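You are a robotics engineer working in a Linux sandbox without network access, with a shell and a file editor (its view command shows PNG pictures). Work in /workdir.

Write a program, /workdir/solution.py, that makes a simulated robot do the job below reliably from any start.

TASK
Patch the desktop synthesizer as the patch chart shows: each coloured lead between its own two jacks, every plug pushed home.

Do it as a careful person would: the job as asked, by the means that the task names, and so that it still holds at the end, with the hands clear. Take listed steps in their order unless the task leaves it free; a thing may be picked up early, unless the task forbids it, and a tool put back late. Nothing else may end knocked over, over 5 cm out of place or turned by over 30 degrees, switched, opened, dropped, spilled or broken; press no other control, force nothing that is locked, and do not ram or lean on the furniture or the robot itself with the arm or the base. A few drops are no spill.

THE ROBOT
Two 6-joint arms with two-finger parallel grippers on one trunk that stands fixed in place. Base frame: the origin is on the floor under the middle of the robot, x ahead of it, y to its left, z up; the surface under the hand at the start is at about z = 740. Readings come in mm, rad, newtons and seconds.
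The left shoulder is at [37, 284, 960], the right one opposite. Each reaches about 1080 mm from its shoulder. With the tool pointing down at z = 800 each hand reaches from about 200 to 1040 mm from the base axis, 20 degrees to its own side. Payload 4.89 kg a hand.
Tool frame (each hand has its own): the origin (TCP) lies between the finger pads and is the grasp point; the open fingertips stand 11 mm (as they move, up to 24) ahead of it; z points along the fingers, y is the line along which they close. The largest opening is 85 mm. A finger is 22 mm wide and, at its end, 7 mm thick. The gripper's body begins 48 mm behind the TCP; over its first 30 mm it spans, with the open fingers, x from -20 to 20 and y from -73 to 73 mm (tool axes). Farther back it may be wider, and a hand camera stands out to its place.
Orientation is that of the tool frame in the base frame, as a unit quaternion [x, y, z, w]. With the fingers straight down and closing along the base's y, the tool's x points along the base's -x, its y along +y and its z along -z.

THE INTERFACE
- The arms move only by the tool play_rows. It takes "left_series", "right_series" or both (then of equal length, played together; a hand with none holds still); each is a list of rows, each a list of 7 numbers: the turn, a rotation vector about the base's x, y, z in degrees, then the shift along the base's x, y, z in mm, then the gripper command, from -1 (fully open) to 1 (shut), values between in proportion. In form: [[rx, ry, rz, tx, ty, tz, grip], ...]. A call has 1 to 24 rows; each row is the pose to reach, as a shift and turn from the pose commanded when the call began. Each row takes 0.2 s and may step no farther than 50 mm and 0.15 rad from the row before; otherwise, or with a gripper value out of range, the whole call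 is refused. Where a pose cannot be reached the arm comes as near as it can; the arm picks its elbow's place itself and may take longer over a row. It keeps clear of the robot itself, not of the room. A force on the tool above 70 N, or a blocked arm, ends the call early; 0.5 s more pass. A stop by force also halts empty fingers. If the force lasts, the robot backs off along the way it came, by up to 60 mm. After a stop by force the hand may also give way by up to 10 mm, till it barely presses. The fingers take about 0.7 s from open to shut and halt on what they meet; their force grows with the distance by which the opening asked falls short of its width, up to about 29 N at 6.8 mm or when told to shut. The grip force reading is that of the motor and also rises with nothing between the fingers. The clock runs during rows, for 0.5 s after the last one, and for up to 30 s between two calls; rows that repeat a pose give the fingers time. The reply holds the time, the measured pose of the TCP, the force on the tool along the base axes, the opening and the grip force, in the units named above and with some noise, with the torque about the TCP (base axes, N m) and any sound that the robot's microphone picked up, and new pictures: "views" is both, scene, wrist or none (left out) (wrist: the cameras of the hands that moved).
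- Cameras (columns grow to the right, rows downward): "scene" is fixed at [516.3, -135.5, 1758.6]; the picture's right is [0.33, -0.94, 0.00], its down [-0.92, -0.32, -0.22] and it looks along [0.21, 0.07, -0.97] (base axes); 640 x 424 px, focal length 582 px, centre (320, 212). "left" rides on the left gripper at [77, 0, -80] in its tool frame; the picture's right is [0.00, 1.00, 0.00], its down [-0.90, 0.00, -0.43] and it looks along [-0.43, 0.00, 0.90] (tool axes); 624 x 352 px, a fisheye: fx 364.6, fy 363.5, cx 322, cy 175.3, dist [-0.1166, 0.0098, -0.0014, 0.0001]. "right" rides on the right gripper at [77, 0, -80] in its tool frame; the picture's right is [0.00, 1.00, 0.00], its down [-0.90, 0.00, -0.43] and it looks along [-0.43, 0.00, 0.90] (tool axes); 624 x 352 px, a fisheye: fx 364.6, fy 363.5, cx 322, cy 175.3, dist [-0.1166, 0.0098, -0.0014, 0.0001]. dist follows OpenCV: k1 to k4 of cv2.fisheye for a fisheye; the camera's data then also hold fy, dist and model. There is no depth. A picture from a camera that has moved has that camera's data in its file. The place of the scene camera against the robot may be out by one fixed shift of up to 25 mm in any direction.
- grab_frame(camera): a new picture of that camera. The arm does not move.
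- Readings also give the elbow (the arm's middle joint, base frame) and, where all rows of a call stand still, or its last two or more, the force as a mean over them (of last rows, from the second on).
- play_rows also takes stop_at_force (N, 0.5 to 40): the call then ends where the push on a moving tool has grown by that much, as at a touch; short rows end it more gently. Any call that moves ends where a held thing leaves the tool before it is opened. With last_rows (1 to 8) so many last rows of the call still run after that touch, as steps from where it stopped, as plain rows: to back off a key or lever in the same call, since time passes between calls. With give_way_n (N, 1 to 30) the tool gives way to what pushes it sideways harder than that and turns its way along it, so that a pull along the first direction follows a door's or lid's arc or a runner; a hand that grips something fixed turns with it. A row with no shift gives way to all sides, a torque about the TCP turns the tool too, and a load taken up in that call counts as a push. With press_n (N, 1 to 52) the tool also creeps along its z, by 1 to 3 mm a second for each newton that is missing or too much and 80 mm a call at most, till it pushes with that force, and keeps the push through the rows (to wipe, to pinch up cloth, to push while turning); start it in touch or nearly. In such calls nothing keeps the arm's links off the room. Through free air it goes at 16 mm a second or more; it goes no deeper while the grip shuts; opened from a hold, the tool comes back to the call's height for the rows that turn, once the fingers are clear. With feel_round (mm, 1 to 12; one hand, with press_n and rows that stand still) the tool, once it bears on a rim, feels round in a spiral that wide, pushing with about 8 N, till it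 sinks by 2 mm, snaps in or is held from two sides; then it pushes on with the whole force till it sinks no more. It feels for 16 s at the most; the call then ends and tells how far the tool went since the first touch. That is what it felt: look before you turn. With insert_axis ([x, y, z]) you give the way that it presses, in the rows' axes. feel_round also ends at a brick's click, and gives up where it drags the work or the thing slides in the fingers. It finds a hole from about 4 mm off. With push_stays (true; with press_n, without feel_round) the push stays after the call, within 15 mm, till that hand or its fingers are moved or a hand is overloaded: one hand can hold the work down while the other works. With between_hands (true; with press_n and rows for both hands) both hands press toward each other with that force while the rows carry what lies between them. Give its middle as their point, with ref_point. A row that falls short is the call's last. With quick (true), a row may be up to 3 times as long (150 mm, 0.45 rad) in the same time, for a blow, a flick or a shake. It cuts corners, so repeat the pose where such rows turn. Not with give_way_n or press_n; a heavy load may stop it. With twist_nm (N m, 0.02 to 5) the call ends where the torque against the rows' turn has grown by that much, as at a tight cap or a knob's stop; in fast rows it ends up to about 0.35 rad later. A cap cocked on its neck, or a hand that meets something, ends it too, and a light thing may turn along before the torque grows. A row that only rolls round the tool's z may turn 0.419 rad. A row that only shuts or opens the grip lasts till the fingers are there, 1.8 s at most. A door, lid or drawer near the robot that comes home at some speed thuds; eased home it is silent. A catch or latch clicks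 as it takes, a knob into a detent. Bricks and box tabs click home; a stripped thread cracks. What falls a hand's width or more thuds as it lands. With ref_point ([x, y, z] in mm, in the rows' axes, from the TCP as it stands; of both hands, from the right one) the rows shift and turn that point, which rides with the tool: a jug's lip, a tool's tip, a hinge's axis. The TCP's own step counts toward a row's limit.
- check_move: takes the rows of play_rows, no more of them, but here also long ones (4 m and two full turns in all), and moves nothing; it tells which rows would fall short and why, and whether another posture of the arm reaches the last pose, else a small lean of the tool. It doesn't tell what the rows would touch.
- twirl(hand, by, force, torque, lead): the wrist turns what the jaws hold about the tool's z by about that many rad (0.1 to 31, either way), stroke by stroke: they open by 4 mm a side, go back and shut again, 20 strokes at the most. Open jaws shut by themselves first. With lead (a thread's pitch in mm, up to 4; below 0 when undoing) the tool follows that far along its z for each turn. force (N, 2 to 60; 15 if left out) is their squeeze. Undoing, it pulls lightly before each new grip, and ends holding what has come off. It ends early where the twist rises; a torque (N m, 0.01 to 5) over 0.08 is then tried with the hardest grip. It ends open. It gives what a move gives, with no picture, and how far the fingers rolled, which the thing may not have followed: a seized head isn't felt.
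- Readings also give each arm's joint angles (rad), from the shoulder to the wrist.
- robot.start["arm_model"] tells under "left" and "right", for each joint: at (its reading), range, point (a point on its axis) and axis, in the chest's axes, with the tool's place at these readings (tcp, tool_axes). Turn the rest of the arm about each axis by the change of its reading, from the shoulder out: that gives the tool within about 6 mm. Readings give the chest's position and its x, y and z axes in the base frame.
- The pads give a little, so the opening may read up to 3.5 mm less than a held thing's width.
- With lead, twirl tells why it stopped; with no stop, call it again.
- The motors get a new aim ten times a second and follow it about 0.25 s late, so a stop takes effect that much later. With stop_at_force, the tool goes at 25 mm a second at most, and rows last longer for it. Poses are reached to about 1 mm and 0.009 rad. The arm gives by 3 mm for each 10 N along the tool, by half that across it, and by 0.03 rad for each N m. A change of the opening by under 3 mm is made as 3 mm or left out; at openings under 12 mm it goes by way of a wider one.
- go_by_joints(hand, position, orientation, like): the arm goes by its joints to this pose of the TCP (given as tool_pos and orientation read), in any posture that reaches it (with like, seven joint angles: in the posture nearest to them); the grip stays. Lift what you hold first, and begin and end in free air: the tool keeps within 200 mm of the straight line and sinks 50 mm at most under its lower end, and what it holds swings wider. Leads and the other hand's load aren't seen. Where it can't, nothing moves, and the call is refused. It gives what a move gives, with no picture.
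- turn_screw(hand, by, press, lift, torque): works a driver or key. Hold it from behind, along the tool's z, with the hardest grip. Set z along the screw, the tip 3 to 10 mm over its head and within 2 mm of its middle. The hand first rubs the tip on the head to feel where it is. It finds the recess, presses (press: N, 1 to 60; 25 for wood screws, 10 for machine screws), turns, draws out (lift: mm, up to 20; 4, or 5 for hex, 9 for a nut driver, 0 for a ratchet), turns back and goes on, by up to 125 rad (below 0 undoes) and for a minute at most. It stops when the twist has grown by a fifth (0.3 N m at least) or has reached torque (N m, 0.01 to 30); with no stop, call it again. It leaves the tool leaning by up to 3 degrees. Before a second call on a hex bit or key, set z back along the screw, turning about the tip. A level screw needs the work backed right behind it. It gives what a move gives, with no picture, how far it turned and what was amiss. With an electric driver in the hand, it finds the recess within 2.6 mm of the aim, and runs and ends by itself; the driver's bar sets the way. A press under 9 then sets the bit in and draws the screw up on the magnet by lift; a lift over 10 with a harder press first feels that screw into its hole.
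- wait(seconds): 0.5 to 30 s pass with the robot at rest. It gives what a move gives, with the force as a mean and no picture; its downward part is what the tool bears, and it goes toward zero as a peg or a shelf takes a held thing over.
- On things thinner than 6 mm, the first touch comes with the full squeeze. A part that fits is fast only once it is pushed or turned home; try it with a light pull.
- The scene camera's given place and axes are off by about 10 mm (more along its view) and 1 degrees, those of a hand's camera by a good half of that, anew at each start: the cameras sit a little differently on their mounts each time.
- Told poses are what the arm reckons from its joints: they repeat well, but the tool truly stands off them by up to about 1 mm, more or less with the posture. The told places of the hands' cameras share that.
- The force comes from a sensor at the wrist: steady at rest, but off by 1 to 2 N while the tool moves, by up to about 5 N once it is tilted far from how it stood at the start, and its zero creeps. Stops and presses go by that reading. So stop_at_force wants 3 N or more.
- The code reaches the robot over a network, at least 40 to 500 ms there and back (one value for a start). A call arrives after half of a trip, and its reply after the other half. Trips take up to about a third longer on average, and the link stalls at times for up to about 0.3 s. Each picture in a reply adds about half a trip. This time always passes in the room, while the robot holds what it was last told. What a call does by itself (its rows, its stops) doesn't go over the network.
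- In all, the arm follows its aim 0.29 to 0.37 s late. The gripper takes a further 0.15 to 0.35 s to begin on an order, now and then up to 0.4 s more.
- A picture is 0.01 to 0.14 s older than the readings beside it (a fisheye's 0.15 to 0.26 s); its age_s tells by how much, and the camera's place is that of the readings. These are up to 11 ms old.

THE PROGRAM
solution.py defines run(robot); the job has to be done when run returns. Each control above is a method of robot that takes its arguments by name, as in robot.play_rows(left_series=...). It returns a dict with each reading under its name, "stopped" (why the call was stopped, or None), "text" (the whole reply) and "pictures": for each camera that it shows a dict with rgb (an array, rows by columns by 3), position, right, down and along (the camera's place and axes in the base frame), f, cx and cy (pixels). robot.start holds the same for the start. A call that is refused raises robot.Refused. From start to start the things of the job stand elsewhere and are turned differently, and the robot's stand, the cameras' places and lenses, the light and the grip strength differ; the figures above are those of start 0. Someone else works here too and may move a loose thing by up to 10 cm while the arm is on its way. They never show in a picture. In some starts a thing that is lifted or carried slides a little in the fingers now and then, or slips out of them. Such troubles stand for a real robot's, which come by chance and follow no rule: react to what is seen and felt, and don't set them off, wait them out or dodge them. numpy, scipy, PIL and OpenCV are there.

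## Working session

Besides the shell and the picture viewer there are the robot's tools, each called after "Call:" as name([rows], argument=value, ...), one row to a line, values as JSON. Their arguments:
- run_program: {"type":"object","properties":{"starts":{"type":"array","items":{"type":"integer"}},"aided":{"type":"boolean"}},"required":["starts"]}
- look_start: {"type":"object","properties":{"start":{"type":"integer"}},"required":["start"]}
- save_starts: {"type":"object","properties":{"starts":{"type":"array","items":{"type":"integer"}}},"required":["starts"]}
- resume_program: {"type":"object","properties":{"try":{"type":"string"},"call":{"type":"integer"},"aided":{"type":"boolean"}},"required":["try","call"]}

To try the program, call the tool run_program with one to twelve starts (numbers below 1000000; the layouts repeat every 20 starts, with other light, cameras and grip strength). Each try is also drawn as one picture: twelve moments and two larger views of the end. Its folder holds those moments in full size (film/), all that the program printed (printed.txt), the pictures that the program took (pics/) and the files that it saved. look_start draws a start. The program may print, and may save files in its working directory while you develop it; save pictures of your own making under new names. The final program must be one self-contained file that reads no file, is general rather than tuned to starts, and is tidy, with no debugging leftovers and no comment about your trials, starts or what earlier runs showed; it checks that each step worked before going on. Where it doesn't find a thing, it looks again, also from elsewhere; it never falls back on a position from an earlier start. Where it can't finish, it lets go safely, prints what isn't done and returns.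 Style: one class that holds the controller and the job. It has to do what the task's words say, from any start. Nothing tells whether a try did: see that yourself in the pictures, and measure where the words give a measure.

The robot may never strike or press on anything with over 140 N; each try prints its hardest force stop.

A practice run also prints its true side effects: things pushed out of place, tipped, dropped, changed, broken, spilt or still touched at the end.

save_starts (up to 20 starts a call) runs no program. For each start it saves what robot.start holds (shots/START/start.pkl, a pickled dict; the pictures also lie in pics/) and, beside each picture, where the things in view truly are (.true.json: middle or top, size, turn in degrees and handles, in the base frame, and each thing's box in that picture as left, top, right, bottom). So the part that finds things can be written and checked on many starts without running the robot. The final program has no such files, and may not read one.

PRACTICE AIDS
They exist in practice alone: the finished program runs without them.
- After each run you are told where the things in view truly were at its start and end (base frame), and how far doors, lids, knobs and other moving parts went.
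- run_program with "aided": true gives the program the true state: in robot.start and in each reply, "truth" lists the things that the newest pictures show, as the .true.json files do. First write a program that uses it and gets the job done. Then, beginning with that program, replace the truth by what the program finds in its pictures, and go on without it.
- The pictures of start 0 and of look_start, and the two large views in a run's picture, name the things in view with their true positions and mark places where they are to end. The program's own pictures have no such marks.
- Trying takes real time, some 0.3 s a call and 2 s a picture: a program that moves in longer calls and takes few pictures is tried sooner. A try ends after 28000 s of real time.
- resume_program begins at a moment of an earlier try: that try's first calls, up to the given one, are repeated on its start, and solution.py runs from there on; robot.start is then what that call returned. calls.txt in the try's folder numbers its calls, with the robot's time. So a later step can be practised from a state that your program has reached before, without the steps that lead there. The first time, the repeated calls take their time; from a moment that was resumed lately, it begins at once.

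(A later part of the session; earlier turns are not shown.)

```bash
cd /workdir && sed -n 1,420p p1_job.py
```

```text
class Patcher:
    """Drives the two arms and does the job. A step that fails raises RuntimeError and is tried afresh."""

    def __init__(self, robot):
        self.robot = robot
        self.readings = dict(robot.start)
        chest, chest_axes = np.array(robot.start["chest position"]), np.array(robot.start["chest axes"]).T
        self.shoulder = {hand: chest + chest_axes @ [60, 420 * SIDE[hand], 0] for hand in HANDS}
        self.aim = {hand: self.pose(hand) for hand in HANDS}
        self.opening = dict.fromkeys(HANDS, WIDE)
        self.hold = dict.fromkeys(HANDS)
        self.mount = dict.fromkeys(HANDS, np.zeros(6))
        self.cast = dict.fromkeys(HANDS, np.ones(3, np.float32))
        self.synth = self.chart = None
        self.patch = {}
        self.plugged = set()
        self.proud = {}
        self.lying = {colour: [] for colour in COLOURS}
        self.mistaken = {colour: [] for colour in COLOURS}
        self.laid = {colour: [] for colour in COLOURS}
        self.desk_views = []
        self.first_place = self.taken_from = self.anchor = None

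    def note(self, *words):
        pass

    # Readings and plain moves

    def pose(self, hand):
        return (np.array(self.readings[hand + "_tool_pos"], float),
                Rotation.from_quat(self.readings[hand + "_orientation"]).as_matrix())

    def force(self, hand):
        return np.array(self.readings.get(hand + "_mean force", self.readings[hand + "_contact_force"]), float)

    def send(self, series, **options):
        """One call of rows, given as a list of poses for each hand that moves; gives the reply's text."""
        for hand, poses in series.items():
            (tcp, axes), grip = self.aim[hand], 1 - 2 * self.opening[hand] / WIDE
            options[hand + "_series"] = [[*np.degrees(rotvec(a @ axes.T)).tolist(), *(p - tcp).tolist(), grip]
                                         for p, a in poses]
        try:
            self.readings = dict(self.robot.play_rows(**options))
        except self.robot.Refused as refusal:
            raise RuntimeError(f"a move was refused ({refusal})") from refusal
        if self.readings["stopped"] or any(length(self.pose(h)[0] - poses[-1][0]) > 30 for h, poses in series.items()):
            self.aim.update({hand: self.pose(hand) for hand in series})
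            raise RuntimeError(f"a move fell short ({self.readings['stopped']})")
        self.aim.update({hand: poses[-1] for hand, poses in series.items()})
        return self.readings["text"]

    def play(self, hand, poses, rest=0, picture=False, rows=24, **options):
        """Run the hand through poses, one a row and so many rows a call, and rest for some rows at the last."""
        poses = list(poses) + list(poses[-1:]) * rest
        heard = ""
        while poses:
            part, poses = poses[:rows], poses[rows:]
            heard += self.send({hand: part}, **options, **({"views": "wrist"} if picture and not poses else {}))
        return heard

    def glide(self, hand, goal, step=20, **options):
        """Move straight to a pose."""
        tcp, axes = self.aim[hand]
        spin = rotvec(goal[1] @ axes.T)
        count = int(max(1, np.ceil(length(goal[0] - tcp) / step), np.ceil(length(spin) / 0.12)))
        shares = np.arange(1, count + 1) / count
        return self.play(hand, [(tcp + (goal[0] - tcp) * k, from_rotvec(spin * k) @ axes) for k in shares], **options)

    def shift(self, hand, by, step=20, **options):
        return self.glide(hand, (self.aim[hand][0] + by, self.aim[hand][1]), step, **options)

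    def set_fingers(self, hand, opening):
        self.opening[hand] = opening
        self.play(hand, [self.aim[hand]], rest=3)

    # What stands in the way

    def room(self):
        """Boxes round everything that the hands must keep off."""
        panel, axes = self.synth[:3], turn("z", self.synth[3])
        chart = np.array([self.synth[0] + 110, self.synth[1], 0]) if self.chart is None else self.chart
        foot, leaning = chart_frame(chart)
        upright, spare = turn("z", chart[2]), 70 * (self.chart is None)
        return [box(TABLE * UP, np.eye(3), [0, -2000, -500], [2000, 2000, 0]),
                box(panel, axes, SYNTH_HALF * [-1, -1, -2], SYNTH_HALF * [1, 1, 0]),
                box(panel, axes, [44, -140, 0], [66, 140, 15]),
                box(foot, upright, [-10, -225 - spare, -54], [200, 225 + spare, 0]),
                box(foot, leaning, [0, -212 - spare, 0], [120, 212 + spare, 303]),
                box(foot, upright, [190, -2000, -54], [400, 2000, 1500]),
                box(foot, upright, [-600, DESK_HALF, -54], [200, 2000, 60]),
                box(foot, upright, [-600, -2000, -54], [200, -DESK_HALF, 60]),
                box(foot, upright, [-70, DESK_HALF + 60, 0], [200, 2000, 300])]

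    def standing_plugs(self, height=BODY + BOOT, jacks=None):
        mouths = jack_points(self.synth)
        return [box(mouths[jack], np.eye(3), [-5, -5, 0], [5, 5, height]) for jack in jacks or self.plugged]

    def arches(self):
        """Boxes round the space in which the cables of the seated plugs arch."""
        mouths, axes = jack_points(self.synth), turn("z", self.synth[3])
        heights = {jack: 80 * len(self.seated(colour)) for colour in self.patch for jack in self.seated(colour)}
        return [box(mouths[jack], axes, [-45, -55, 0], [height * 0.8, 55, height]) for jack, height in heights.items()]

    def margins(self, hand, poses, opening, boxes, hold=None):
        """For each pose: room left to the joints' limits, to the finger pads, and to the rest of hand and wrist."""
        tcp, axes = (np.array(part) for part in zip(*poses))
        angles, stretch, links = arm_posture(self.shoulder[hand], SIDE[hand], tcp, axes)
        joints = np.min([812 - stretch, stretch - 260, 168 - abs(angles[:, 3]), 66 - abs(angles[:, 2]),
                         85 - abs(angles[:, 1])], axis=0)
        pads, rest = hand_shape(opening)
        if hold is not None:
            pads = np.vstack([pads, [[*hold.shoulder + s * hold.pin, r] for s, r in ((PIN, 0), (0, 5), (-BODY, 5))]])
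        pads, rest = ((box_distance(boxes, tcp[:, None] + part[:, :3] @ axes.transpose(0, 2, 1)) - part[:, 3]).min(1)
                      for part in (pads, rest))
        return joints, pads, np.minimum(rest, box_distance(boxes, links).min(1) - 56)

    def within_reach(self, hand, pose):
        """The pose, drawn toward the arm's shoulder as far as it takes to reach it."""
        tcp, axes = pose
        poses = [(tcp + by * unit((self.shoulder[hand] - tcp) * [1, 1, 0.5]), axes) for by in range(0, 250, 10)]
        return poses[np.minimum(self.margins(hand, poses, SHUT, [])[0], 10).argmax()]

    def route(self, hand, goal, over, back):
        """Closely spaced poses to a goal, by way of a detour over and back toward the shoulder."""
        tcp, axes = (np.array(part) for part in zip(self.aim[hand], goal))
        angles = arm_posture(self.shoulder[hand], SIDE[hand], tcp, axes)[0]
        t = np.linspace(0, 1, 81)
        along = ramp(t, 0.1, 0.9) if over else t
        places = tcp[0] + along[:, None] * (tcp[1] - tcp[0])
        places += (back * np.sin(np.pi * along))[:, None] * unit((self.shoulder[hand] - places) * LEVEL)
        if over:
            top = tcp[:, 2].max() + over
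            places[:, 2] = np.interp(t, [0, 0.25, 0.75, 1], [tcp[0, 2], top, top, tcp[1, 2]])
        between = angles[0] + along[:, None] * (angles[1] - angles[0])
        return list(zip(places, turn("z", between[:, 0]) @ turn("YXZ", *between[:, 1:].T) @ TOOL_DOWN))

    def spare(self, hand, poses):
        """For each pose, room left to: the joints' limits, pads, rest of hand, arching cables, a held lead's length."""
        opening, hold = max(self.opening[hand], self.readings[hand + "_opening"]), self.hold[hand]
        cables = np.minimum(*self.margins(hand, poses, opening, self.arches(), hold)[1:])
        slack = np.full(len(poses), SPAN)
        if hold is not None and self.anchor is not None:
            slack -= [length(tcp + axes @ (hold.shoulder - (BODY + BOOT) * hold.pin) - self.anchor) for tcp, axes in poses]
        return np.minimum([*self.margins(hand, poses, opening, self.room(), hold), cables, slack], 1000)

    def clear_part(self, hand, line):
        """As many of the first poses of a line as keep clear of all but the cables."""
        spare = np.delete(self.spare(hand, line), 3, 0)
        return line[:np.cumprod(np.all(spare >= np.minimum(spare[:, :1], 0) - 1, 0)).sum()]

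    def gates(self, hand, pose):
        """For a pose among the cables: poses outside that lie straight back from it, along the fingers first."""
        tcp, axes = pose
        if self.spare(hand, [pose])[3, 0] >= 0:
            return []
        back = -axes[:, 2]
        lines = [self.clear_part(hand, [(tcp + by * unit(way), axes) for by in range(0, 300, 10)])
                 for way in (back, back + UP, back + 0.4 * axes[:, 1], back - 0.4 * axes[:, 1], UP)]
        outside = [self.spare(hand, line)[3] >= 0 for line in lines]
        return [line[out.argmax()] for line, out in zip(lines, outside) if out.any()] or lines[-1][:11][-1:]

    def rise(self, hand, force):
        """Lift the hand above the cables, as far as it can go."""
        tcp, axes = self.aim[hand]
        heights = np.arange(0, max(self.synth[2] + 250 - tcp[2], 1), 10)
        self.play(hand, self.clear_part(hand, [(tcp + height * UP, axes) for height in heights])[1:], stop_at_force=force)

    def withdraw(self, hand):
        """Draw the hand out from among the cables; where one has caught on it, go back and try another way."""
        start = self.aim[hand]
        gates = self.gates(hand, start)
        for gate in gates:
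            try:
                self.glide(hand, gate, 10, stop_at_force=5)
                if self.hold[hand] is None:
                    self.rise(hand, 5)
                return
            except RuntimeError:
                self.note("caught", self.aim[hand][0] - start[0], self.force(hand))
                self.glide(hand, start, 10)
        if gates:
            self.rise(hand, 20)

    def plan_route(self, hand, goal):
        """The path with the smallest detour that keeps clear."""
        best = (-np.inf, None, None)
        for over, back in sorted(product((0, 1, 50, 110, 190), (0, 70, -70, 150)), key=lambda d: 2 * d[0] + abs(d[1])):
            path = self.route(hand, goal, over, back)
            spare = self.spare(hand, path[::2])
            ends = np.minimum(spare[:, 0], spare[:, -1]) - 1
            lack = np.minimum(spare.min(1) - np.minimum(ends, [0, 25, 25, 0, 0]), 0) @ [1, 1, 1, 0.3, 1]
            passable = np.all((spare.min(1) >= np.minimum(ends, [-4, 0, 0, 0, 0]))[:3])
            if passable and (lack > best[0] + 2 or lack == 0):
                best = (lack, path, (over, back))
            if lack == 0:
                break
        if best[1] is None:
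            raise RuntimeError(f"the {hand} hand has no free way")
        if best[0] < -3 or self.hold[hand] is not None: self.note("    route", best[0], best[2])
        return best[1]

    def travel(self, hand, goal, step=45, **options):
        """Go to a pose through free air, among the cables only straight in and out, and with a lead only gently."""
        self.withdraw(hand)
        gate = (self.gates(hand, goal) + [goal])[0]
        tcp, axes = (np.array(part) for part in zip(*self.plan_route(hand, gate)))
        spins = rotvec(axes[1:] @ axes[:-1].transpose(0, 2, 1))
        cost = np.cumsum(np.maximum(length(np.diff(tcp, axis=0)) / step, length(spins) / 0.135))
        marks = np.interp(np.linspace(0, cost[-1], int(cost[-1]) + 2)[1:], np.append(0, cost), np.arange(len(tcp)))
        index = np.minimum(marks.astype(int), len(spins) - 1)
        rows = [(tcp[i] + share * (tcp[i + 1] - tcp[i]), from_rotvec(share * spins[i]) @ axes[i])
                for i, share in zip(index, marks - index)]
        if self.hold[hand] is not None:
            self.play(hand, rows, rows=6, stop_at_force=8)
        elif gate is goal:
            return self.play(hand, rows, **options)
        else:
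            self.play(hand, rows)
        self.glide(hand, goal, 15, **options)

    def park(self, hand):
        place = self.shoulder[hand] * [0, 1, 0] + [450, 50 * SIDE[hand], TABLE + 330]
        if length(self.aim[hand][0] - place) > 5:
            self.travel(hand, (place, TOOL_DOWN))

    def take_over(self, hand):
        """Get the other hand out of this one's way."""
        self.park(OTHER[hand])

    # Looking

    def view(self, hand, distance):
        """The hand camera's newest picture, with the place of its own fingers in it."""
        told = make_view(self.readings["pictures"][hand])
        view = remounted(told, self.mount[hand])
        view.told, view.cast, view.scale = told, self.cast[hand], view.focal[0] / distance
        tcp, axes = self.pose(hand)
        half = self.readings[hand + "_opening"] / 2
        tip = hand_shape(2 * half)[0][0, 2]
        view.fingers = np.zeros(view.rgb.shape[:2], np.uint8)
        for side in (-1, 1):
            finger = [(x, side * (half + y), tip - z) for x in (-12, 12) for y, z in ((0, -1), (8, -1), (14, 8), (0, 40), (16, 40))]
            link = [(x, side * (half + y), z) for x in (-18, 18) for y, z in ((3, -16), (25, -16), (-half, -45), (45, -55))]
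            for part in (finger, link):
                outline = project(view, tcp + np.array(part) @ axes.T).astype(np.int32)
                cv2.fillConvexPoly(view.fingers, cv2.convexHull(outline), 1)
        return view

    def look(self, hand, target, distance, direction, yaw=0):
        """Take a picture of a target from as near to a direction and distance as the arm and the room allow."""
        self.take_over(hand)
        self.withdraw(hand)
        self.opening[hand] = WIDE
        direction = unit(direction)
        ways = np.vstack([direction, sphere(160)])
        ways = ways[(ways @ direction > 0.7) & (ways[:, 2] > 0.25)]
        choices = list(product(ways, (1, 1.2, 1.5), (0, -35, 35, -70, 70)))
        eyes = np.array([target + way * distance * far for way, far, _ in choices])
        poses = [gaze(eye, target, yaw + swing) for eye, (_, _, swing) in zip(eyes, choices)]
        joints, pads, rest = self.margins(hand, poses, WIDE, self.room() + self.arches())
        lines = target + np.linspace(0.08, 1, 24)[:, None] * (eyes - target)[:, None]
        blocked = box_distance(self.room()[1:], lines).min(1) < 7
        cost = np.array([np.degrees(np.arccos(min(way @ direction, 1))) + 50 * (far - 1) + 0.12 * abs(swing)
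                         for way, far, swing in choices]) + 40 * blocked
        cost[(joints < 5) | (np.minimum(pads, rest) < 18)] = np.inf
        if not np.isfinite(cost.min()):
            raise RuntimeError(f"the {hand} hand can't look at {target.round()}")
        self.travel(hand, poses[cost.argmin()], rest=2, picture=True)
        return self.view(hand, length(eyes[cost.argmin()] - target))

    def sight(self, view, colour):
        like = paleness(view) if colour == "white" else likeness(view, colour)
        like[view.fingers > 0] = np.nan
        if colour == "white":
            edge = np.concatenate([np.linspace(a, b, 9) for a, b in (([-1, -1], [-1, 1]), ([1, -1], [1, 1]))])
            rim = np.array([[*(SYNTH_HALF[:2] * xy), z] for xy in edge for z in (-50, 0)])
            outline = project(view, self.synth[:3] + rim @ turn("z", self.synth[3]).T).astype(np.int32)
            cv2.fillConvexPoly(like, cv2.convexHull(outline), np.nan)
        return view, like

    def jack_field(self):
        return jack_points(self.synth).mean(0)

    def locate_synth(self):
        """Find the synthesizer in the first pictures, or else from other places."""
        around = np.array([720.0, 0.0, TABLE + 2 * SYNTH_HALF[2]])
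        pictures = list(self.robot.start["pictures"].values())
        for hand, x in product(HANDS, (520, 640)):
            support, synth = max((find_synth(make_view(p), around, (300, 500)) for p in pictures), key=lambda s: s[0])
            if support >= 8:
                return synth
            self.glide(hand, (np.array([x, 200 * SIDE[hand], TABLE + 380]), TOOL_DOWN), 45, rest=2, picture=True)
            pictures = [self.readings["pictures"][hand]]
        raise RuntimeError("the synthesizer wasn't found")

    def look_at_synth(self, hand):
        """Look down on the jacks, and follow the synthesizer if it isn't where it was thought to be."""
        free = [jack for jack in range(len(JACKS)) if jack not in self.plugged]
        for distance, direction in ((260, [-0.25, 0, 1]), (300, [-0.8, 0, 0.8]), (420, [-0.25, 0, 1])):
            view = self.look(hand, self.jack_field(), distance, direction, self.synth[3])
            found = find_synth(view, self.synth[:3], (200, 300))[1]
            options = [(pose, *jack_sightings(view, pose, 12)) for pose in (self.synth, found) if pose is not None]
            pose, index, pixels = max(options, key=lambda o: np.isin(o[1], free).sum() + 1.5 * (o[0] is self.synth))
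            if np.isin(index, free).sum() >= 0.7 * len(free) - 1:
                self.note("relocated", self.synth, follow_synth(view, pose, index, pixels), len(index))
                self.synth = follow_synth(view, pose, index, pixels)
                return view
        raise RuntimeError("the jacks aren't to be seen")

    def calibrate_camera(self, hand):
        for distance in (200, 230, 260):
            views = [self.look_at_synth(hand)]
            side, axes = SIDE[hand], turn("z", self.synth[3])
            for direction, yaw in (([-0.4, 0.5 * side, 0.8], -55 * side), ([-0.85, -0.1 * side, 0.5], 0),
                                   ([-0.3, -0.5 * side, 0.8], 10 * side)):
                views.append(self.look(hand, self.jack_field(), distance, axes @ direction, self.synth[3] + yaw))
            mount, synth, good = calibrate([view.told for view in views], self.synth)
            self.note("calibrated", hand, mount, synth, good)
            if good:
                self.mount[hand], self.synth = mount, synth
                self.cast[hand] = colour_cast([remounted(view.told, mount) for view in views], synth)
                return
        raise RuntimeError(f"the {hand} camera couldn't be calibrated")

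    def study_chart(self, hand):
        for height, sideways in ((150, 0), (190, 0.25), (110, -0.25)):
            target = self.synth[:3] + [230, 0, height]
            found = read_chart(self.look(hand, target, 340, [-0.95, sideways, 0.3]), self.synth)
            if found:
                self.chart, self.patch = found
                self.note("chart", *found)
                return

    # Finding plugs

    def floor_under(self, point):
        return self.synth[2] if wall_distance(self.synth, point) < 0 else TABLE

    def seated(self, colour):
        return [jack for jack in self.patch[colour] if jack in self.plugged]

    def is_loose_plug(self, plug):
        """Whether a fit is borne out by two views at least, and is neither a seated plug nor inside something."""
        boxes = self.room() + self.standing_plugs(60)
        return plug.score > 0.6 and np.sum(plug.scores > 0.5) >= 2 and box_distance(boxes, plug.middle) > 2

    def loose_plugs(self, views, colour, around, reach):
        """The plugs of a colour that the views show outside the jacks, the plainest first."""
        sights = [self.sight(view, colour) for view in views]
        boxes = self.room() + self.standing_plugs(60)
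        spots = thick_spots(sights, around, reach, lambda points: box_distance(boxes, points) > 3.5)
        fits = [orient_plug(sights, spot, self.floor_under(spot)) for spot in spots[:6]]
        for fit in fits:
            doubted = any(length(fit.middle - spot) < 25 for spot in self.mistaken[colour])
            fit.credit = (fit.score + fit.scores.mean()) / 2 - 0.15 * doubted
        plugs = []
        for plug in sorted(fits, key=lambda fit: -fit.credit):
            self.note("  candidate", colour, plug)
            plain = plug.credit > min(0.7, credit(plugs) - 0.12)
            if plain and self.is_loose_plug(plug) and all(length(plug.middle - other.middle) > 11 for other in plugs):
                plugs.append(plug)
        return plugs[:2 - len(self.seated(colour))]

    def nearer_hand(self, point):
        return "left" if point[1] > self.synth[1] else "right"

    def beside_synth(self, hand):
        return np.array([self.synth[0] - 50, self.synth[1] + 280 * SIDE[hand], TABLE])

    def overview(self, target):
        hand = self.nearer_hand(target)
        side = SIDE[hand]
        views = [self.look(hand, target, 330, direction) for direction in
                 ([-0.55, -0.1 * side, 0.8], [-0.1, -0.3 * side, 1], [-0.3, 0.45 * side, 0.85])]
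        self.desk_views += views
        return views

    def search(self, colour):
        """Look for a lead's loose plugs: where they are expected, then all over the desk."""
        places = [self.beside_synth(hand) for hand in HANDS] + [self.jack_field() - [60, 0, 0]]
        if self.lying[colour]:
            expected = np.mean([plug.middle for plug in self.lying[colour]], axis=0)
            places = [expected] + sorted(places, key=lambda place: length(place - expected))
        plugs = []
        for place in places:
            plugs = max(plugs, self.loose_plugs(self.overview(place), colour, place, (230, 260)), key=credit)
            if credit(plugs) > 0.66:
                break
        self.lying[colour] = plugs
        return plugs

    def examine(self, hand, colour, plug):
        """Look closely at a plug from two sides, and from others while one of the views is poor."""
        above = unit(UP - 0.99 * plug.pin * plug.pin[2] + [-0.3, 0, 0])
        across = unit(np.cross(plug.pin, above))

        def look_from(side, along=0.0):
            return self.look(hand, plug.middle, 190, above + 0.8 * side * across + 0.3 * UP + along * plug.pin)

        def fitted(views):
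            sights = [self.sight(view, colour) for view in views]
            fits = [fit_plug(sights, plug.middle + BODY / 2 * pin, pin, self.floor_under(plug.middle))
                    for pin in (plug.pin, -plug.pin)]
            self.note("  both ways", *fits)
            return max(fits, key=lambda fit: fit.score)

        views = [look_from(-1), look_from(1)]
        closer = fitted(views)
        if closer.score < 0.7:
            near = self.loose_plugs(views, colour, plug.middle, (130, 130))
            plug = closer = min(near, key=lambda other: length(other.middle - plug.middle), default=closer)
        for along in (0.7, -0.7):
            if closer.scores.min() < 0.76:
                poor = closer.scores.argmin()
                others = [look_from(2 * poor - 1, along) if i == poor else view for i, view in enumerate(views)]
                closer, views = max((closer, views), (fitted(others), others), key=lambda fit: fit[0].scores.min())
        self.note("examined", colour, closer)
        if not self.is_loose_plug(closer):
```

```bash
cd /workdir && sed -n 420,740p p1_job.py
```

```text
        if not self.is_loose_plug(closer):
            self.mistaken[colour].append(plug.middle)
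            raise RuntimeError(f"the {colour} plug isn't where it was seen")
        return closer, views

    # Taking a plug

    def grasp_pose(self, grasp, plug):
        side = unit(grasp.side - plug.pin * (grasp.side @ plug.pin))
        return tool_pose(grasp.hold, plug.shoulder, plug.pin, side)

    def plan_grasp(self, hand, plug, slants, liked, opening=NARROW):
        """The best grasp with one of these slants that the arm and the room allow, or None.

        With a tight opening the hand may lean away from a wall, one finger brushing the floor.
        """
        tight = opening == TIGHT
        level = unit(np.cross(UP, -plug.pin) + [0, 1e-6, 0])
        rolls = np.arange(-180, 180, 7.5 if tight else 12) if tight or abs(plug.pin[2]) > 0.05 else (0,)
        grasps = [SimpleNamespace(hand=hand, slant=slant, depth=depth, hold=hold_on_plug(slant, depth), opening=opening,
                                  side=from_rotvec(np.radians(roll) * plug.pin) @ level)
                  for slant, depth, roll in product(slants, (5, 3.5, 2.5) if tight else (8, 6.5, 5, 4), rolls)]
        poses = [self.grasp_pose(grasp, plug) for grasp in grasps]
        boxes = self.room() + self.standing_plugs()
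        joints, pads, rest = self.margins(hand, poses, opening, boxes)
        ways = [unit(UP - axes[:, 2]) for _, axes in poses]
        before = self.margins(hand, [(tcp + 40 * way, axes) for (tcp, axes), way in zip(poses, ways)], opening, boxes)
        joints, rest = np.minimum(joints, before[0]), np.minimum(rest, before[2])
        cost = np.array([0.03 * abs(grasp.slant - liked) ** 1.6 + 3 * max(5 - grasp.depth, 0) - 0.3 * grasp.depth
                         + 6 * abs(grasp.side[2]) + 2 * axes[2, 2] for grasp, (_, axes) in zip(grasps, poses)])
        cost -= 0.3 * np.minimum(rest, 12) + 0.05 * np.minimum(joints, 30)
        cost[(joints < 0) | (pads < (-1 if tight else 0.4)) | (rest < -2 * tight) | (before[1] < 5)] = np.inf
        best = cost.argmin()
        grasps[best].cost, grasps[best].way = cost[best], ways[best]
        return grasps[best] if np.isfinite(cost[best]) else None

    def slants_for(self, hand, jack, slants=SLANTS_TO_PLUG):
        """The slants with which a hand can push a plug into a jack."""
        return [slant for slant in slants if self.plan_insertion(hand, jack, hold_on_plug(slant, 5)) is not None]

    def choose_grasp(self, hands, plug, jack):
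        """A grasp that serves to push the plug into the jack, else one that can at least move it, else None."""
        grasps = []
        for hand in hands:
            slants = self.slants_for(hand, jack)
            direct = self.plan_grasp(hand, plug, slants, 50) if slants else None
            grasp = (direct or self.plan_grasp(hand, plug, SLANTS_TO_MOVE, 10)
                     or self.plan_grasp(hand, plug, SLANTS_TO_MOVE, 10, TIGHT))
            if grasp:
                grasp.direct = direct is not None
                grasp.cost += 25 * (not grasp.direct) + 2 * (hand != self.nearer_hand(plug.middle))
                grasps.append(grasp)
        return min(grasps, key=lambda grasp: grasp.cost, default=None)

    def take(self, grasp, colour, plug, views):
        """Grasp a plug after a last look from right above it, and lift it a little."""
        hand = grasp.hand
        self.note("grasp", grasp)
        self.take_over(hand)
        self.withdraw(hand)
        self.opening[hand] = grasp.opening
        tcp, axes = self.grasp_pose(grasp, plug)
        self.travel(hand, (tcp + 40 * grasp.way, axes), rest=2, picture=True)
        if views:
            sights = [self.sight(view, colour) for view in views + [self.view(hand, 170)]]
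            final = fit_plug(sights, plug.shoulder, plug.pin, self.floor_under(plug.middle))
            self.note("last look", colour, final)
            telling = np.isfinite(sample(sights[-1][1], project(sights[-1][0], plug.middle), np.nan))
            if (telling and final.scores[-1] < 0.22) or length(final.middle - plug.middle) > 6:
                raise RuntimeError(f"the {colour} plug has moved")
            plug = final if final.score > plug.score - 0.05 else plug
        tcp, axes = self.grasp_pose(grasp, plug)
        tcp = tcp + max(0.9 - self.margins(hand, [(tcp, axes)], SHUT, self.room())[1][0], 0) * UP
        self.glide(hand, (tcp + 12 * grasp.way, axes), 15, rest=1)
        unloaded = self.force(hand)
        self.glide(hand, (tcp, axes), 6, rest=2)
        self.note("down", self.pose(hand)[0] - tcp, self.force(hand) - unloaded)
        if length(self.force(hand) - unloaded) > 10:
            self.set_fingers(hand, 55)  # rolls aside what a finger has come down on
            raise RuntimeError(f"the fingers met something beside the {colour} plug")
        self.set_fingers(hand, SHUT)
        tcp, axes = self.pose(hand)
        pin = unit(plug.pin @ axes * [1, 0, 1])
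        self.hold[hand] = SimpleNamespace(shoulder=(plug.middle - tcp) @ axes * [1, 0, 1] + BODY / 2 * pin, pin=pin,
                                          taken_at=self.aim[hand])
        self.note("closed", self.readings[hand + "_opening"], self.hold[hand], grasp.hold)
        if not self.grips_plug(hand):
            self.let_go(hand)
            raise RuntimeError(f"the fingers didn't close on the {colour} plug alone")
        self.shift(hand, 30 * UP, 10, stop_at_force=20)

    def grips_plug(self, hand):
        return abs(self.readings[hand + "_opening"] - 2 * PLUG_RADIUS) < 1.8

    def let_go(self, hand):
        """Open the fingers a little and draw the hand back."""
        self.set_fingers(hand, NARROW)
        self.hold[hand] = None
        self.shift(hand, 25 * unit(0.2 * UP - self.aim[hand][1][:, 2]), 10)
        self.withdraw(hand)

    # Laying a plug down

    def takeable(self, middles, jack, boxes):
        """For plugs that lie at these points, in each of twelve headings: how well they could be taken to the jack."""
        ratings = [np.zeros((len(middles), 12))]
        for hand in HANDS:
            slants = self.slants_for(hand, jack)
            fits = []
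            for slant in (slants[0], min(slants)) if slants else ():
                poses = [tool_pose(hold_on_plug(slant, 5), BODY / 2 * pin, pin, np.cross(UP, -pin)) for pin in circle(12)]
                joints, _, rest = self.margins(hand, [(at + tcp, axes) for at in middles for tcp, axes in poses], NARROW, boxes)
                fits.append(((joints > 5) & (rest > 3)).reshape(-1, 12))
            ratings += [np.maximum(fits[0], 0.7 * fits[1])] if fits else []
        # A plug that is let go is turned by its cable, so the neighbouring headings count, too.
        rating = np.max(ratings, axis=0)
        return sum(share * np.roll(rating, k - 2, 1) for k, share in enumerate((0.12, 0.24, 0.28, 0.24, 0.12)))

    def free_place(self, hand, colour, near, jack, half, carry):
        """An open place near a plug's pose, within the lead's reach of a jack, where a plug can be taken well.

        half is the half width of the patch wanted; carry(place) gives the poses by which the hand gets it there.
        """
        axes, mouths = turn("z", self.synth[3]), jack_points(self.synth)
        middles = plane_points(self.synth[:3], axes, 300, 420, 15).reshape(-1, 3)
        wall = wall_distance(self.synth, middles)
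        middles[:, 2] = np.where(wall < 0, self.synth[2], TABLE)
        taken = self.plugged | ({jack} - {None})

        def bare(half, off_edge=0.0):
            patches = middles[:, None] + plane_points(np.zeros(3), axes, half, half, half / 5).reshape(-1, 3)
            desk = np.max([sample(open_desk(view, colour), project(view, patches)) for view in self.desk_views], axis=0)
            desk *= wall_distance(self.synth, patches) > 5
            desk[(patches - chart_frame(self.chart)[0]) @ turn("z", self.chart[2])[:, 0] < 15 - DESK_DEPTH] = off_edge
            panel = (wall_distance(self.synth, patches) < -5) & ((patches - self.synth[:3]) @ axes[:, 0] < 35)
            for other in taken:
                panel &= length(patches - mouths[other]) > 30
            return np.where(wall < 0, panel.mean(1) * (colour != "white"), desk.mean(1))

        def nearness(points, within):
            return ramp(length(middles[:, None] - np.reshape(points, (-1, 3))), within, 0).sum(1)

        patch = bare(half)
        cost = 300 * (1 - patch) + 0.1 * length(middles - near.middle)
        cost += (wall > 0) * (100 * (1 - bare(2 * half, 0.8)) + 0.5 * np.maximum(30 + 2 * half - wall, 0))
        if jack is not None:
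            # The cable drags a plug that lies too far off, and lifts one that it has too short a run to.
            distance = length((middles - mouths[jack]) * LEVEL)
            beyond = np.maximum(distance - TETHER, 0)
            run = distance * np.mean(wall_distance(self.synth, np.linspace(middles, mouths[jack], 40)) > 0, axis=0)
            cost += 0.7 * beyond + (wall > 0) * 0.6 * np.maximum(100 + beyond - run, 0)
        cost += 0.3 * np.maximum(30 - box_distance(self.arches(), middles + 60 * UP), 0)
        cost += 40 * nearness(self.laid[colour], 60) + 100 * nearness(
            [plug.middle for plug in sum(self.lying.values(), []) if length(plug.middle - near.middle) > 15], 50)
        best = np.argsort(np.where(patch > 0.6, cost, np.inf))[:min(250, np.sum(patch > 0.6))]
        target = self.next_jack(colour, near, jack)
        rating = self.takeable(middles[best] + PLUG_RADIUS * UP, target, self.room() + self.standing_plugs(50, taken))
        cost = cost[best, None] + 80 * (1 - rating) + circle(12) @ ([5, 0, 0] - 10 * near.pin)
        boxes = self.room() + self.standing_plugs(70, taken)
        for i, k in zip(*np.unravel_index(np.argsort(cost, axis=None), cost.shape)):
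            pin = circle(12)[k]
            place = plug_at(middles[best[i]] + PLUG_RADIUS * UP + BODY / 2 * pin, pin)
            joints, _, rest = self.margins(hand, carry(place), NARROW, boxes)
            if joints.min() > 8 and rest.min() > 2:
                self.note("place", place.middle, k * 30, "bare", patch[best[i]], "rating", rating[i, k], "cost", cost[i, k])
                self.laid[colour].append(place.middle)
                return place
        raise RuntimeError(f"there is no free place for the {colour} plug")

    def lay_down(self, hand, colour, near):
        """Put the held plug down where it can be taken afresh."""
        def carry(place):
            return [tool_pose(self.hold[hand], place.shoulder, place.pin, np.cross(UP, -place.pin))]

        place = self.free_place(hand, colour, near, next(iter(self.seated(colour)), None), 25, carry)
        tcp, axes = carry(place)[0]
        tcp = tcp + max(2 - self.margins(hand, [(tcp, axes)], SHUT, self.room())[1][0], 1) * UP
        self.travel(hand, (tcp + 30 * UP, axes), 25)
        self.glide(hand, (tcp, axes), 8)
        self.lying[colour] = [place]
        self.let_go(hand)

    def put_back(self, hand):
        """Put the held plug down where it was taken."""
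        tcp, axes = self.hold[hand].taken_at
        self.travel(hand, (tcp + 30 * UP, axes), 25)
        self.glide(hand, (tcp + UP, axes), 8)
        self.let_go(hand)

    def hanging_pose(self, hand, point, facing):
        """The pose that lets the far end of the held lead hang down to a point."""
        ahead = unit((facing - self.shoulder[hand]) * LEVEL)
        return tool_pose(self.hold[hand], point + HANG * UP - 25 * ahead, -UP, np.cross(UP, ahead))

    def lay_out(self, hand, colour, far_end, jack):
        """Lift the whole lead, and lay its far plug where it will stay while the held one goes to the jack."""
        def clear(place):
            crossing = box_distance(self.arches(), np.linspace(far_end.middle, place.middle, 20) + 80 * UP).min() < 0
            return self.synth[2] + (170 if crossing else 80)

        def carry(place):
            foot = place.middle - PLUG_RADIUS * UP
            steps = ((15, clear(place) - foot[2]), (15, -12), (-45, -50), (-135, -140))
            return [self.hanging_pose(hand, foot + along * place.pin + height * UP, foot) for along, height in steps]

        place = self.free_place(hand, colour, far_end, jack, 40, carry)
        above, *laying = carry(place)
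        lifted = self.hanging_pose(hand, far_end.middle * LEVEL + clear(place) * UP, place.middle)
        self.travel(hand, self.within_reach(hand, lifted), 30)
        self.glide(hand, above, 25, rest=6)
        for pose in laying:
            self.glide(hand, pose, 12)
        self.lying[colour] = [place]

    def swing_behind(self, hand, plug, jack):
        """Carry a lead's second plug high behind the jacks, where its cable would else trail over some to be filled."""
        mouths = jack_points(self.synth)
        waiting = [other for other in sum(self.patch.values(), []) if other not in self.plugged and other != jack]
        way = np.linspace(plug.middle, mouths[jack], 30)
        if np.any(length((way[:, None] - mouths[waiting]) * LEVEL) < 38):
            across = ((mouths[jack] + self.anchor) / 2 - self.synth[:3]) @ turn("z", self.synth[3])[:, 1]
            point = self.synth[:3] + turn("z", self.synth[3]) @ [50, across, 250 - HANG]
            self.note("swing", self.within_reach(hand, self.hanging_pose(hand, point, point))[0] - self.hanging_pose(hand, point, point)[0])
            self.travel(hand, self.within_reach(hand, self.hanging_pose(hand, point, point)), 30)

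    # Leads that lie under the synthesizer

    def draw_out(self, hand, plug, plugs):
        """Pull the held plug along its own line till no part of the lead can be under the synthesizer."""
        behind = np.arange(BODY, LOOP, 5)
        under = [behind[(wall_distance(self.synth, end.middle - behind[:, None] * end.pin) < 5) & (end.middle[2] < TABLE + 9)]
                 for end in plugs]
        far = min(1.4 * (LOOP - np.concatenate(under).min(initial=LOOP)), 220)
        tcp, axes = self.aim[hand]
        path = [(tcp - 15 * UP + by * unit(plug.pin * LEVEL), axes) for by in np.arange(0, far, 5)]
        if len(path) < 2:
            return False
        clear = np.min(self.margins(hand, path, SHUT, self.room(), self.hold[hand]), axis=0) > 0
        self.note("draw", far, clear.sum())
        self.play(hand, path[:max(np.cumprod(clear).sum(), 1)], stop_at_force=6)
        return True

    def free_from_foot(self, colour):
        """Where a lead lies looped round a foot, tip the synthesizer with both hands and set it down beside it."""
        plugs, axes = self.lying[colour], turn("z", self.synth[3])
        feet = self.synth[:3] + FEET @ axes.T
        folded = len(plugs) == 2 and plugs[0].pin @ plugs[1].pin > 0.9 and length(plugs[0].middle - plugs[1].middle) < 60
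        if not folded or loop_distance(plugs, feet).min() > 20:
            return False
        ends = np.array([plug.middle + s * plug.pin for plug in sum(self.lying.values(), []) for s in (-BODY, BODY)])
        back = self.synth[:3] + SYNTH_HALF * [[1, -1, -1], [1, 1, -1]] @ axes.T
        shifts = [by for by in (circle(24) * np.arange(20, 46, 5)[:, None, None]).reshape(-1, 3)
                  if wall_distance(self.synth, ends - by).min() > 6 and box_distance(self.room()[3:], back + by).min() > 12
                  and length((self.synth[:3] + by - self.first_place) * LEVEL) < 47]
        if not shifts:
            raise RuntimeError(f"there is no room to free the {colour} lead")
        by = max(shifts, key=lambda by: min(loop_distance(plugs, feet + by).min(), 42) - 0.05 * length(by)
                 + 0.1 * min(wall_distance(self.synth, ends - by).min(), 60))
        self.note("free from foot", loop_distance(plugs, feet), by, loop_distance(plugs, feet + by))
        self.move_synth(by, np.sign(FEET[loop_distance(plugs, feet).argmin(), 0]))
        return True

    def move_synth(self, by, end):
        """Squeeze the synthesizer's cheeks toward its front (end -1) or back (1), lift that end and slide it."""
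        axes = turn("z", self.synth[3])
        inward = {hand: -SIDE[hand] * axes[:, 1] for hand in HANDS}
        for hand in HANDS:
            self.park(hand)
        for hand in HANDS:
            self.opening[hand] = SHUT
            z, y = unit(inward[hand] - UP), SIDE[hand] * axes[:, 0]
            tool = np.array([np.cross(y, z), y, z]).T
            touch = self.synth[:3] + axes @ [30 * end, 0, -15] - (SYNTH_HALF[1] + 6) * inward[hand]
            tcp = touch - tool @ [-FINGER_HALF, 0, FINGER_TIP]
            self.travel(hand, (tcp + 60 * UP - 20 * inward[hand], tool))
            self.glide(hand, (tcp, tool), 15, rest=2)
        unloaded = {hand: self.force(hand) for hand in HANDS}

        def move(together=0.0, squeeze=0.0, rows=2):
            self.send({hand: [(tcp + min(k / rows, 1) * (together + squeeze * inward[hand]), tool) for k in range(1, rows + 3)]
                       for hand, (tcp, tool) in self.aim.items()})
            return min((unloaded[hand] - self.force(hand)) @ inward[hand] for hand in HANDS)

        if not any(move(squeeze=step) > 22 for step in [6] + [2] * 8):
            raise RuntimeError("the hands got no hold on the synthesizer")
        move(16 * UP, rows=4)
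        move(by, rows=8)
        move(-15 * UP, rows=8)
        move(squeeze=-20, rows=4)
        move(80 * UP, rows=4)
        self.synth = self.synth + [*by, 0]
        self.look_at_synth("right")

    # Plugging in

    def plan_insertion(self, hand, jack, hold):
        """The best yaw of the hand for pushing a held plug into a jack, or None.

        The hand shouldn't stand right over a seated plug: it would fold that one's cable down onto the jack.
        """
        yaws, mouths = self.synth[3] + np.arange(-100, 101, 10), jack_points(self.synth)
        home, above = ([tool_pose(hold, mouths[jack] + height * UP, -UP, turn("z", yaw)[:, 1]) for yaw in yaws]
                       for height in (0, 45))
        joints, _, rest = self.margins(hand, home, NARROW, self.room() + self.standing_plugs())
        joints = np.minimum(joints, self.margins(hand, above, NARROW, self.room())[0])
        cables = self.margins(hand, home, NARROW, self.standing_plugs(80))[2]
        others = (mouths[sorted(self.plugged)] - mouths[jack]) @ turn("z", yaws)
        over = np.max(ramp(abs(others[..., 1]), 40, 10) * ramp(abs(others[..., 0] + 45), 60, 30), axis=1, initial=0)
        cost = 0.1 * abs(yaws - self.synth[3]) - 0.4 * np.minimum(cables, 10) - 0.1 * np.minimum(joints, 25) + 15 * over
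        cost[(joints < 0) | (rest < -1)] = np.inf
        return yaws[cost.argmin()] if np.isfinite(cost.min()) else None

    def register(self, view, jack):
        """Where a jack is, by the rings that a close view shows."""
        index, pixels = jack_sightings(view, self.synth, 10, 0.75)
        mouths = jack_points(self.synth)
        near = length(mouths[index] - mouths[jack]) < 100
        index, pixels = index[near], pixels[near]
        if len(index) == 0:
            raise RuntimeError("the jacks aren't where they were")
```

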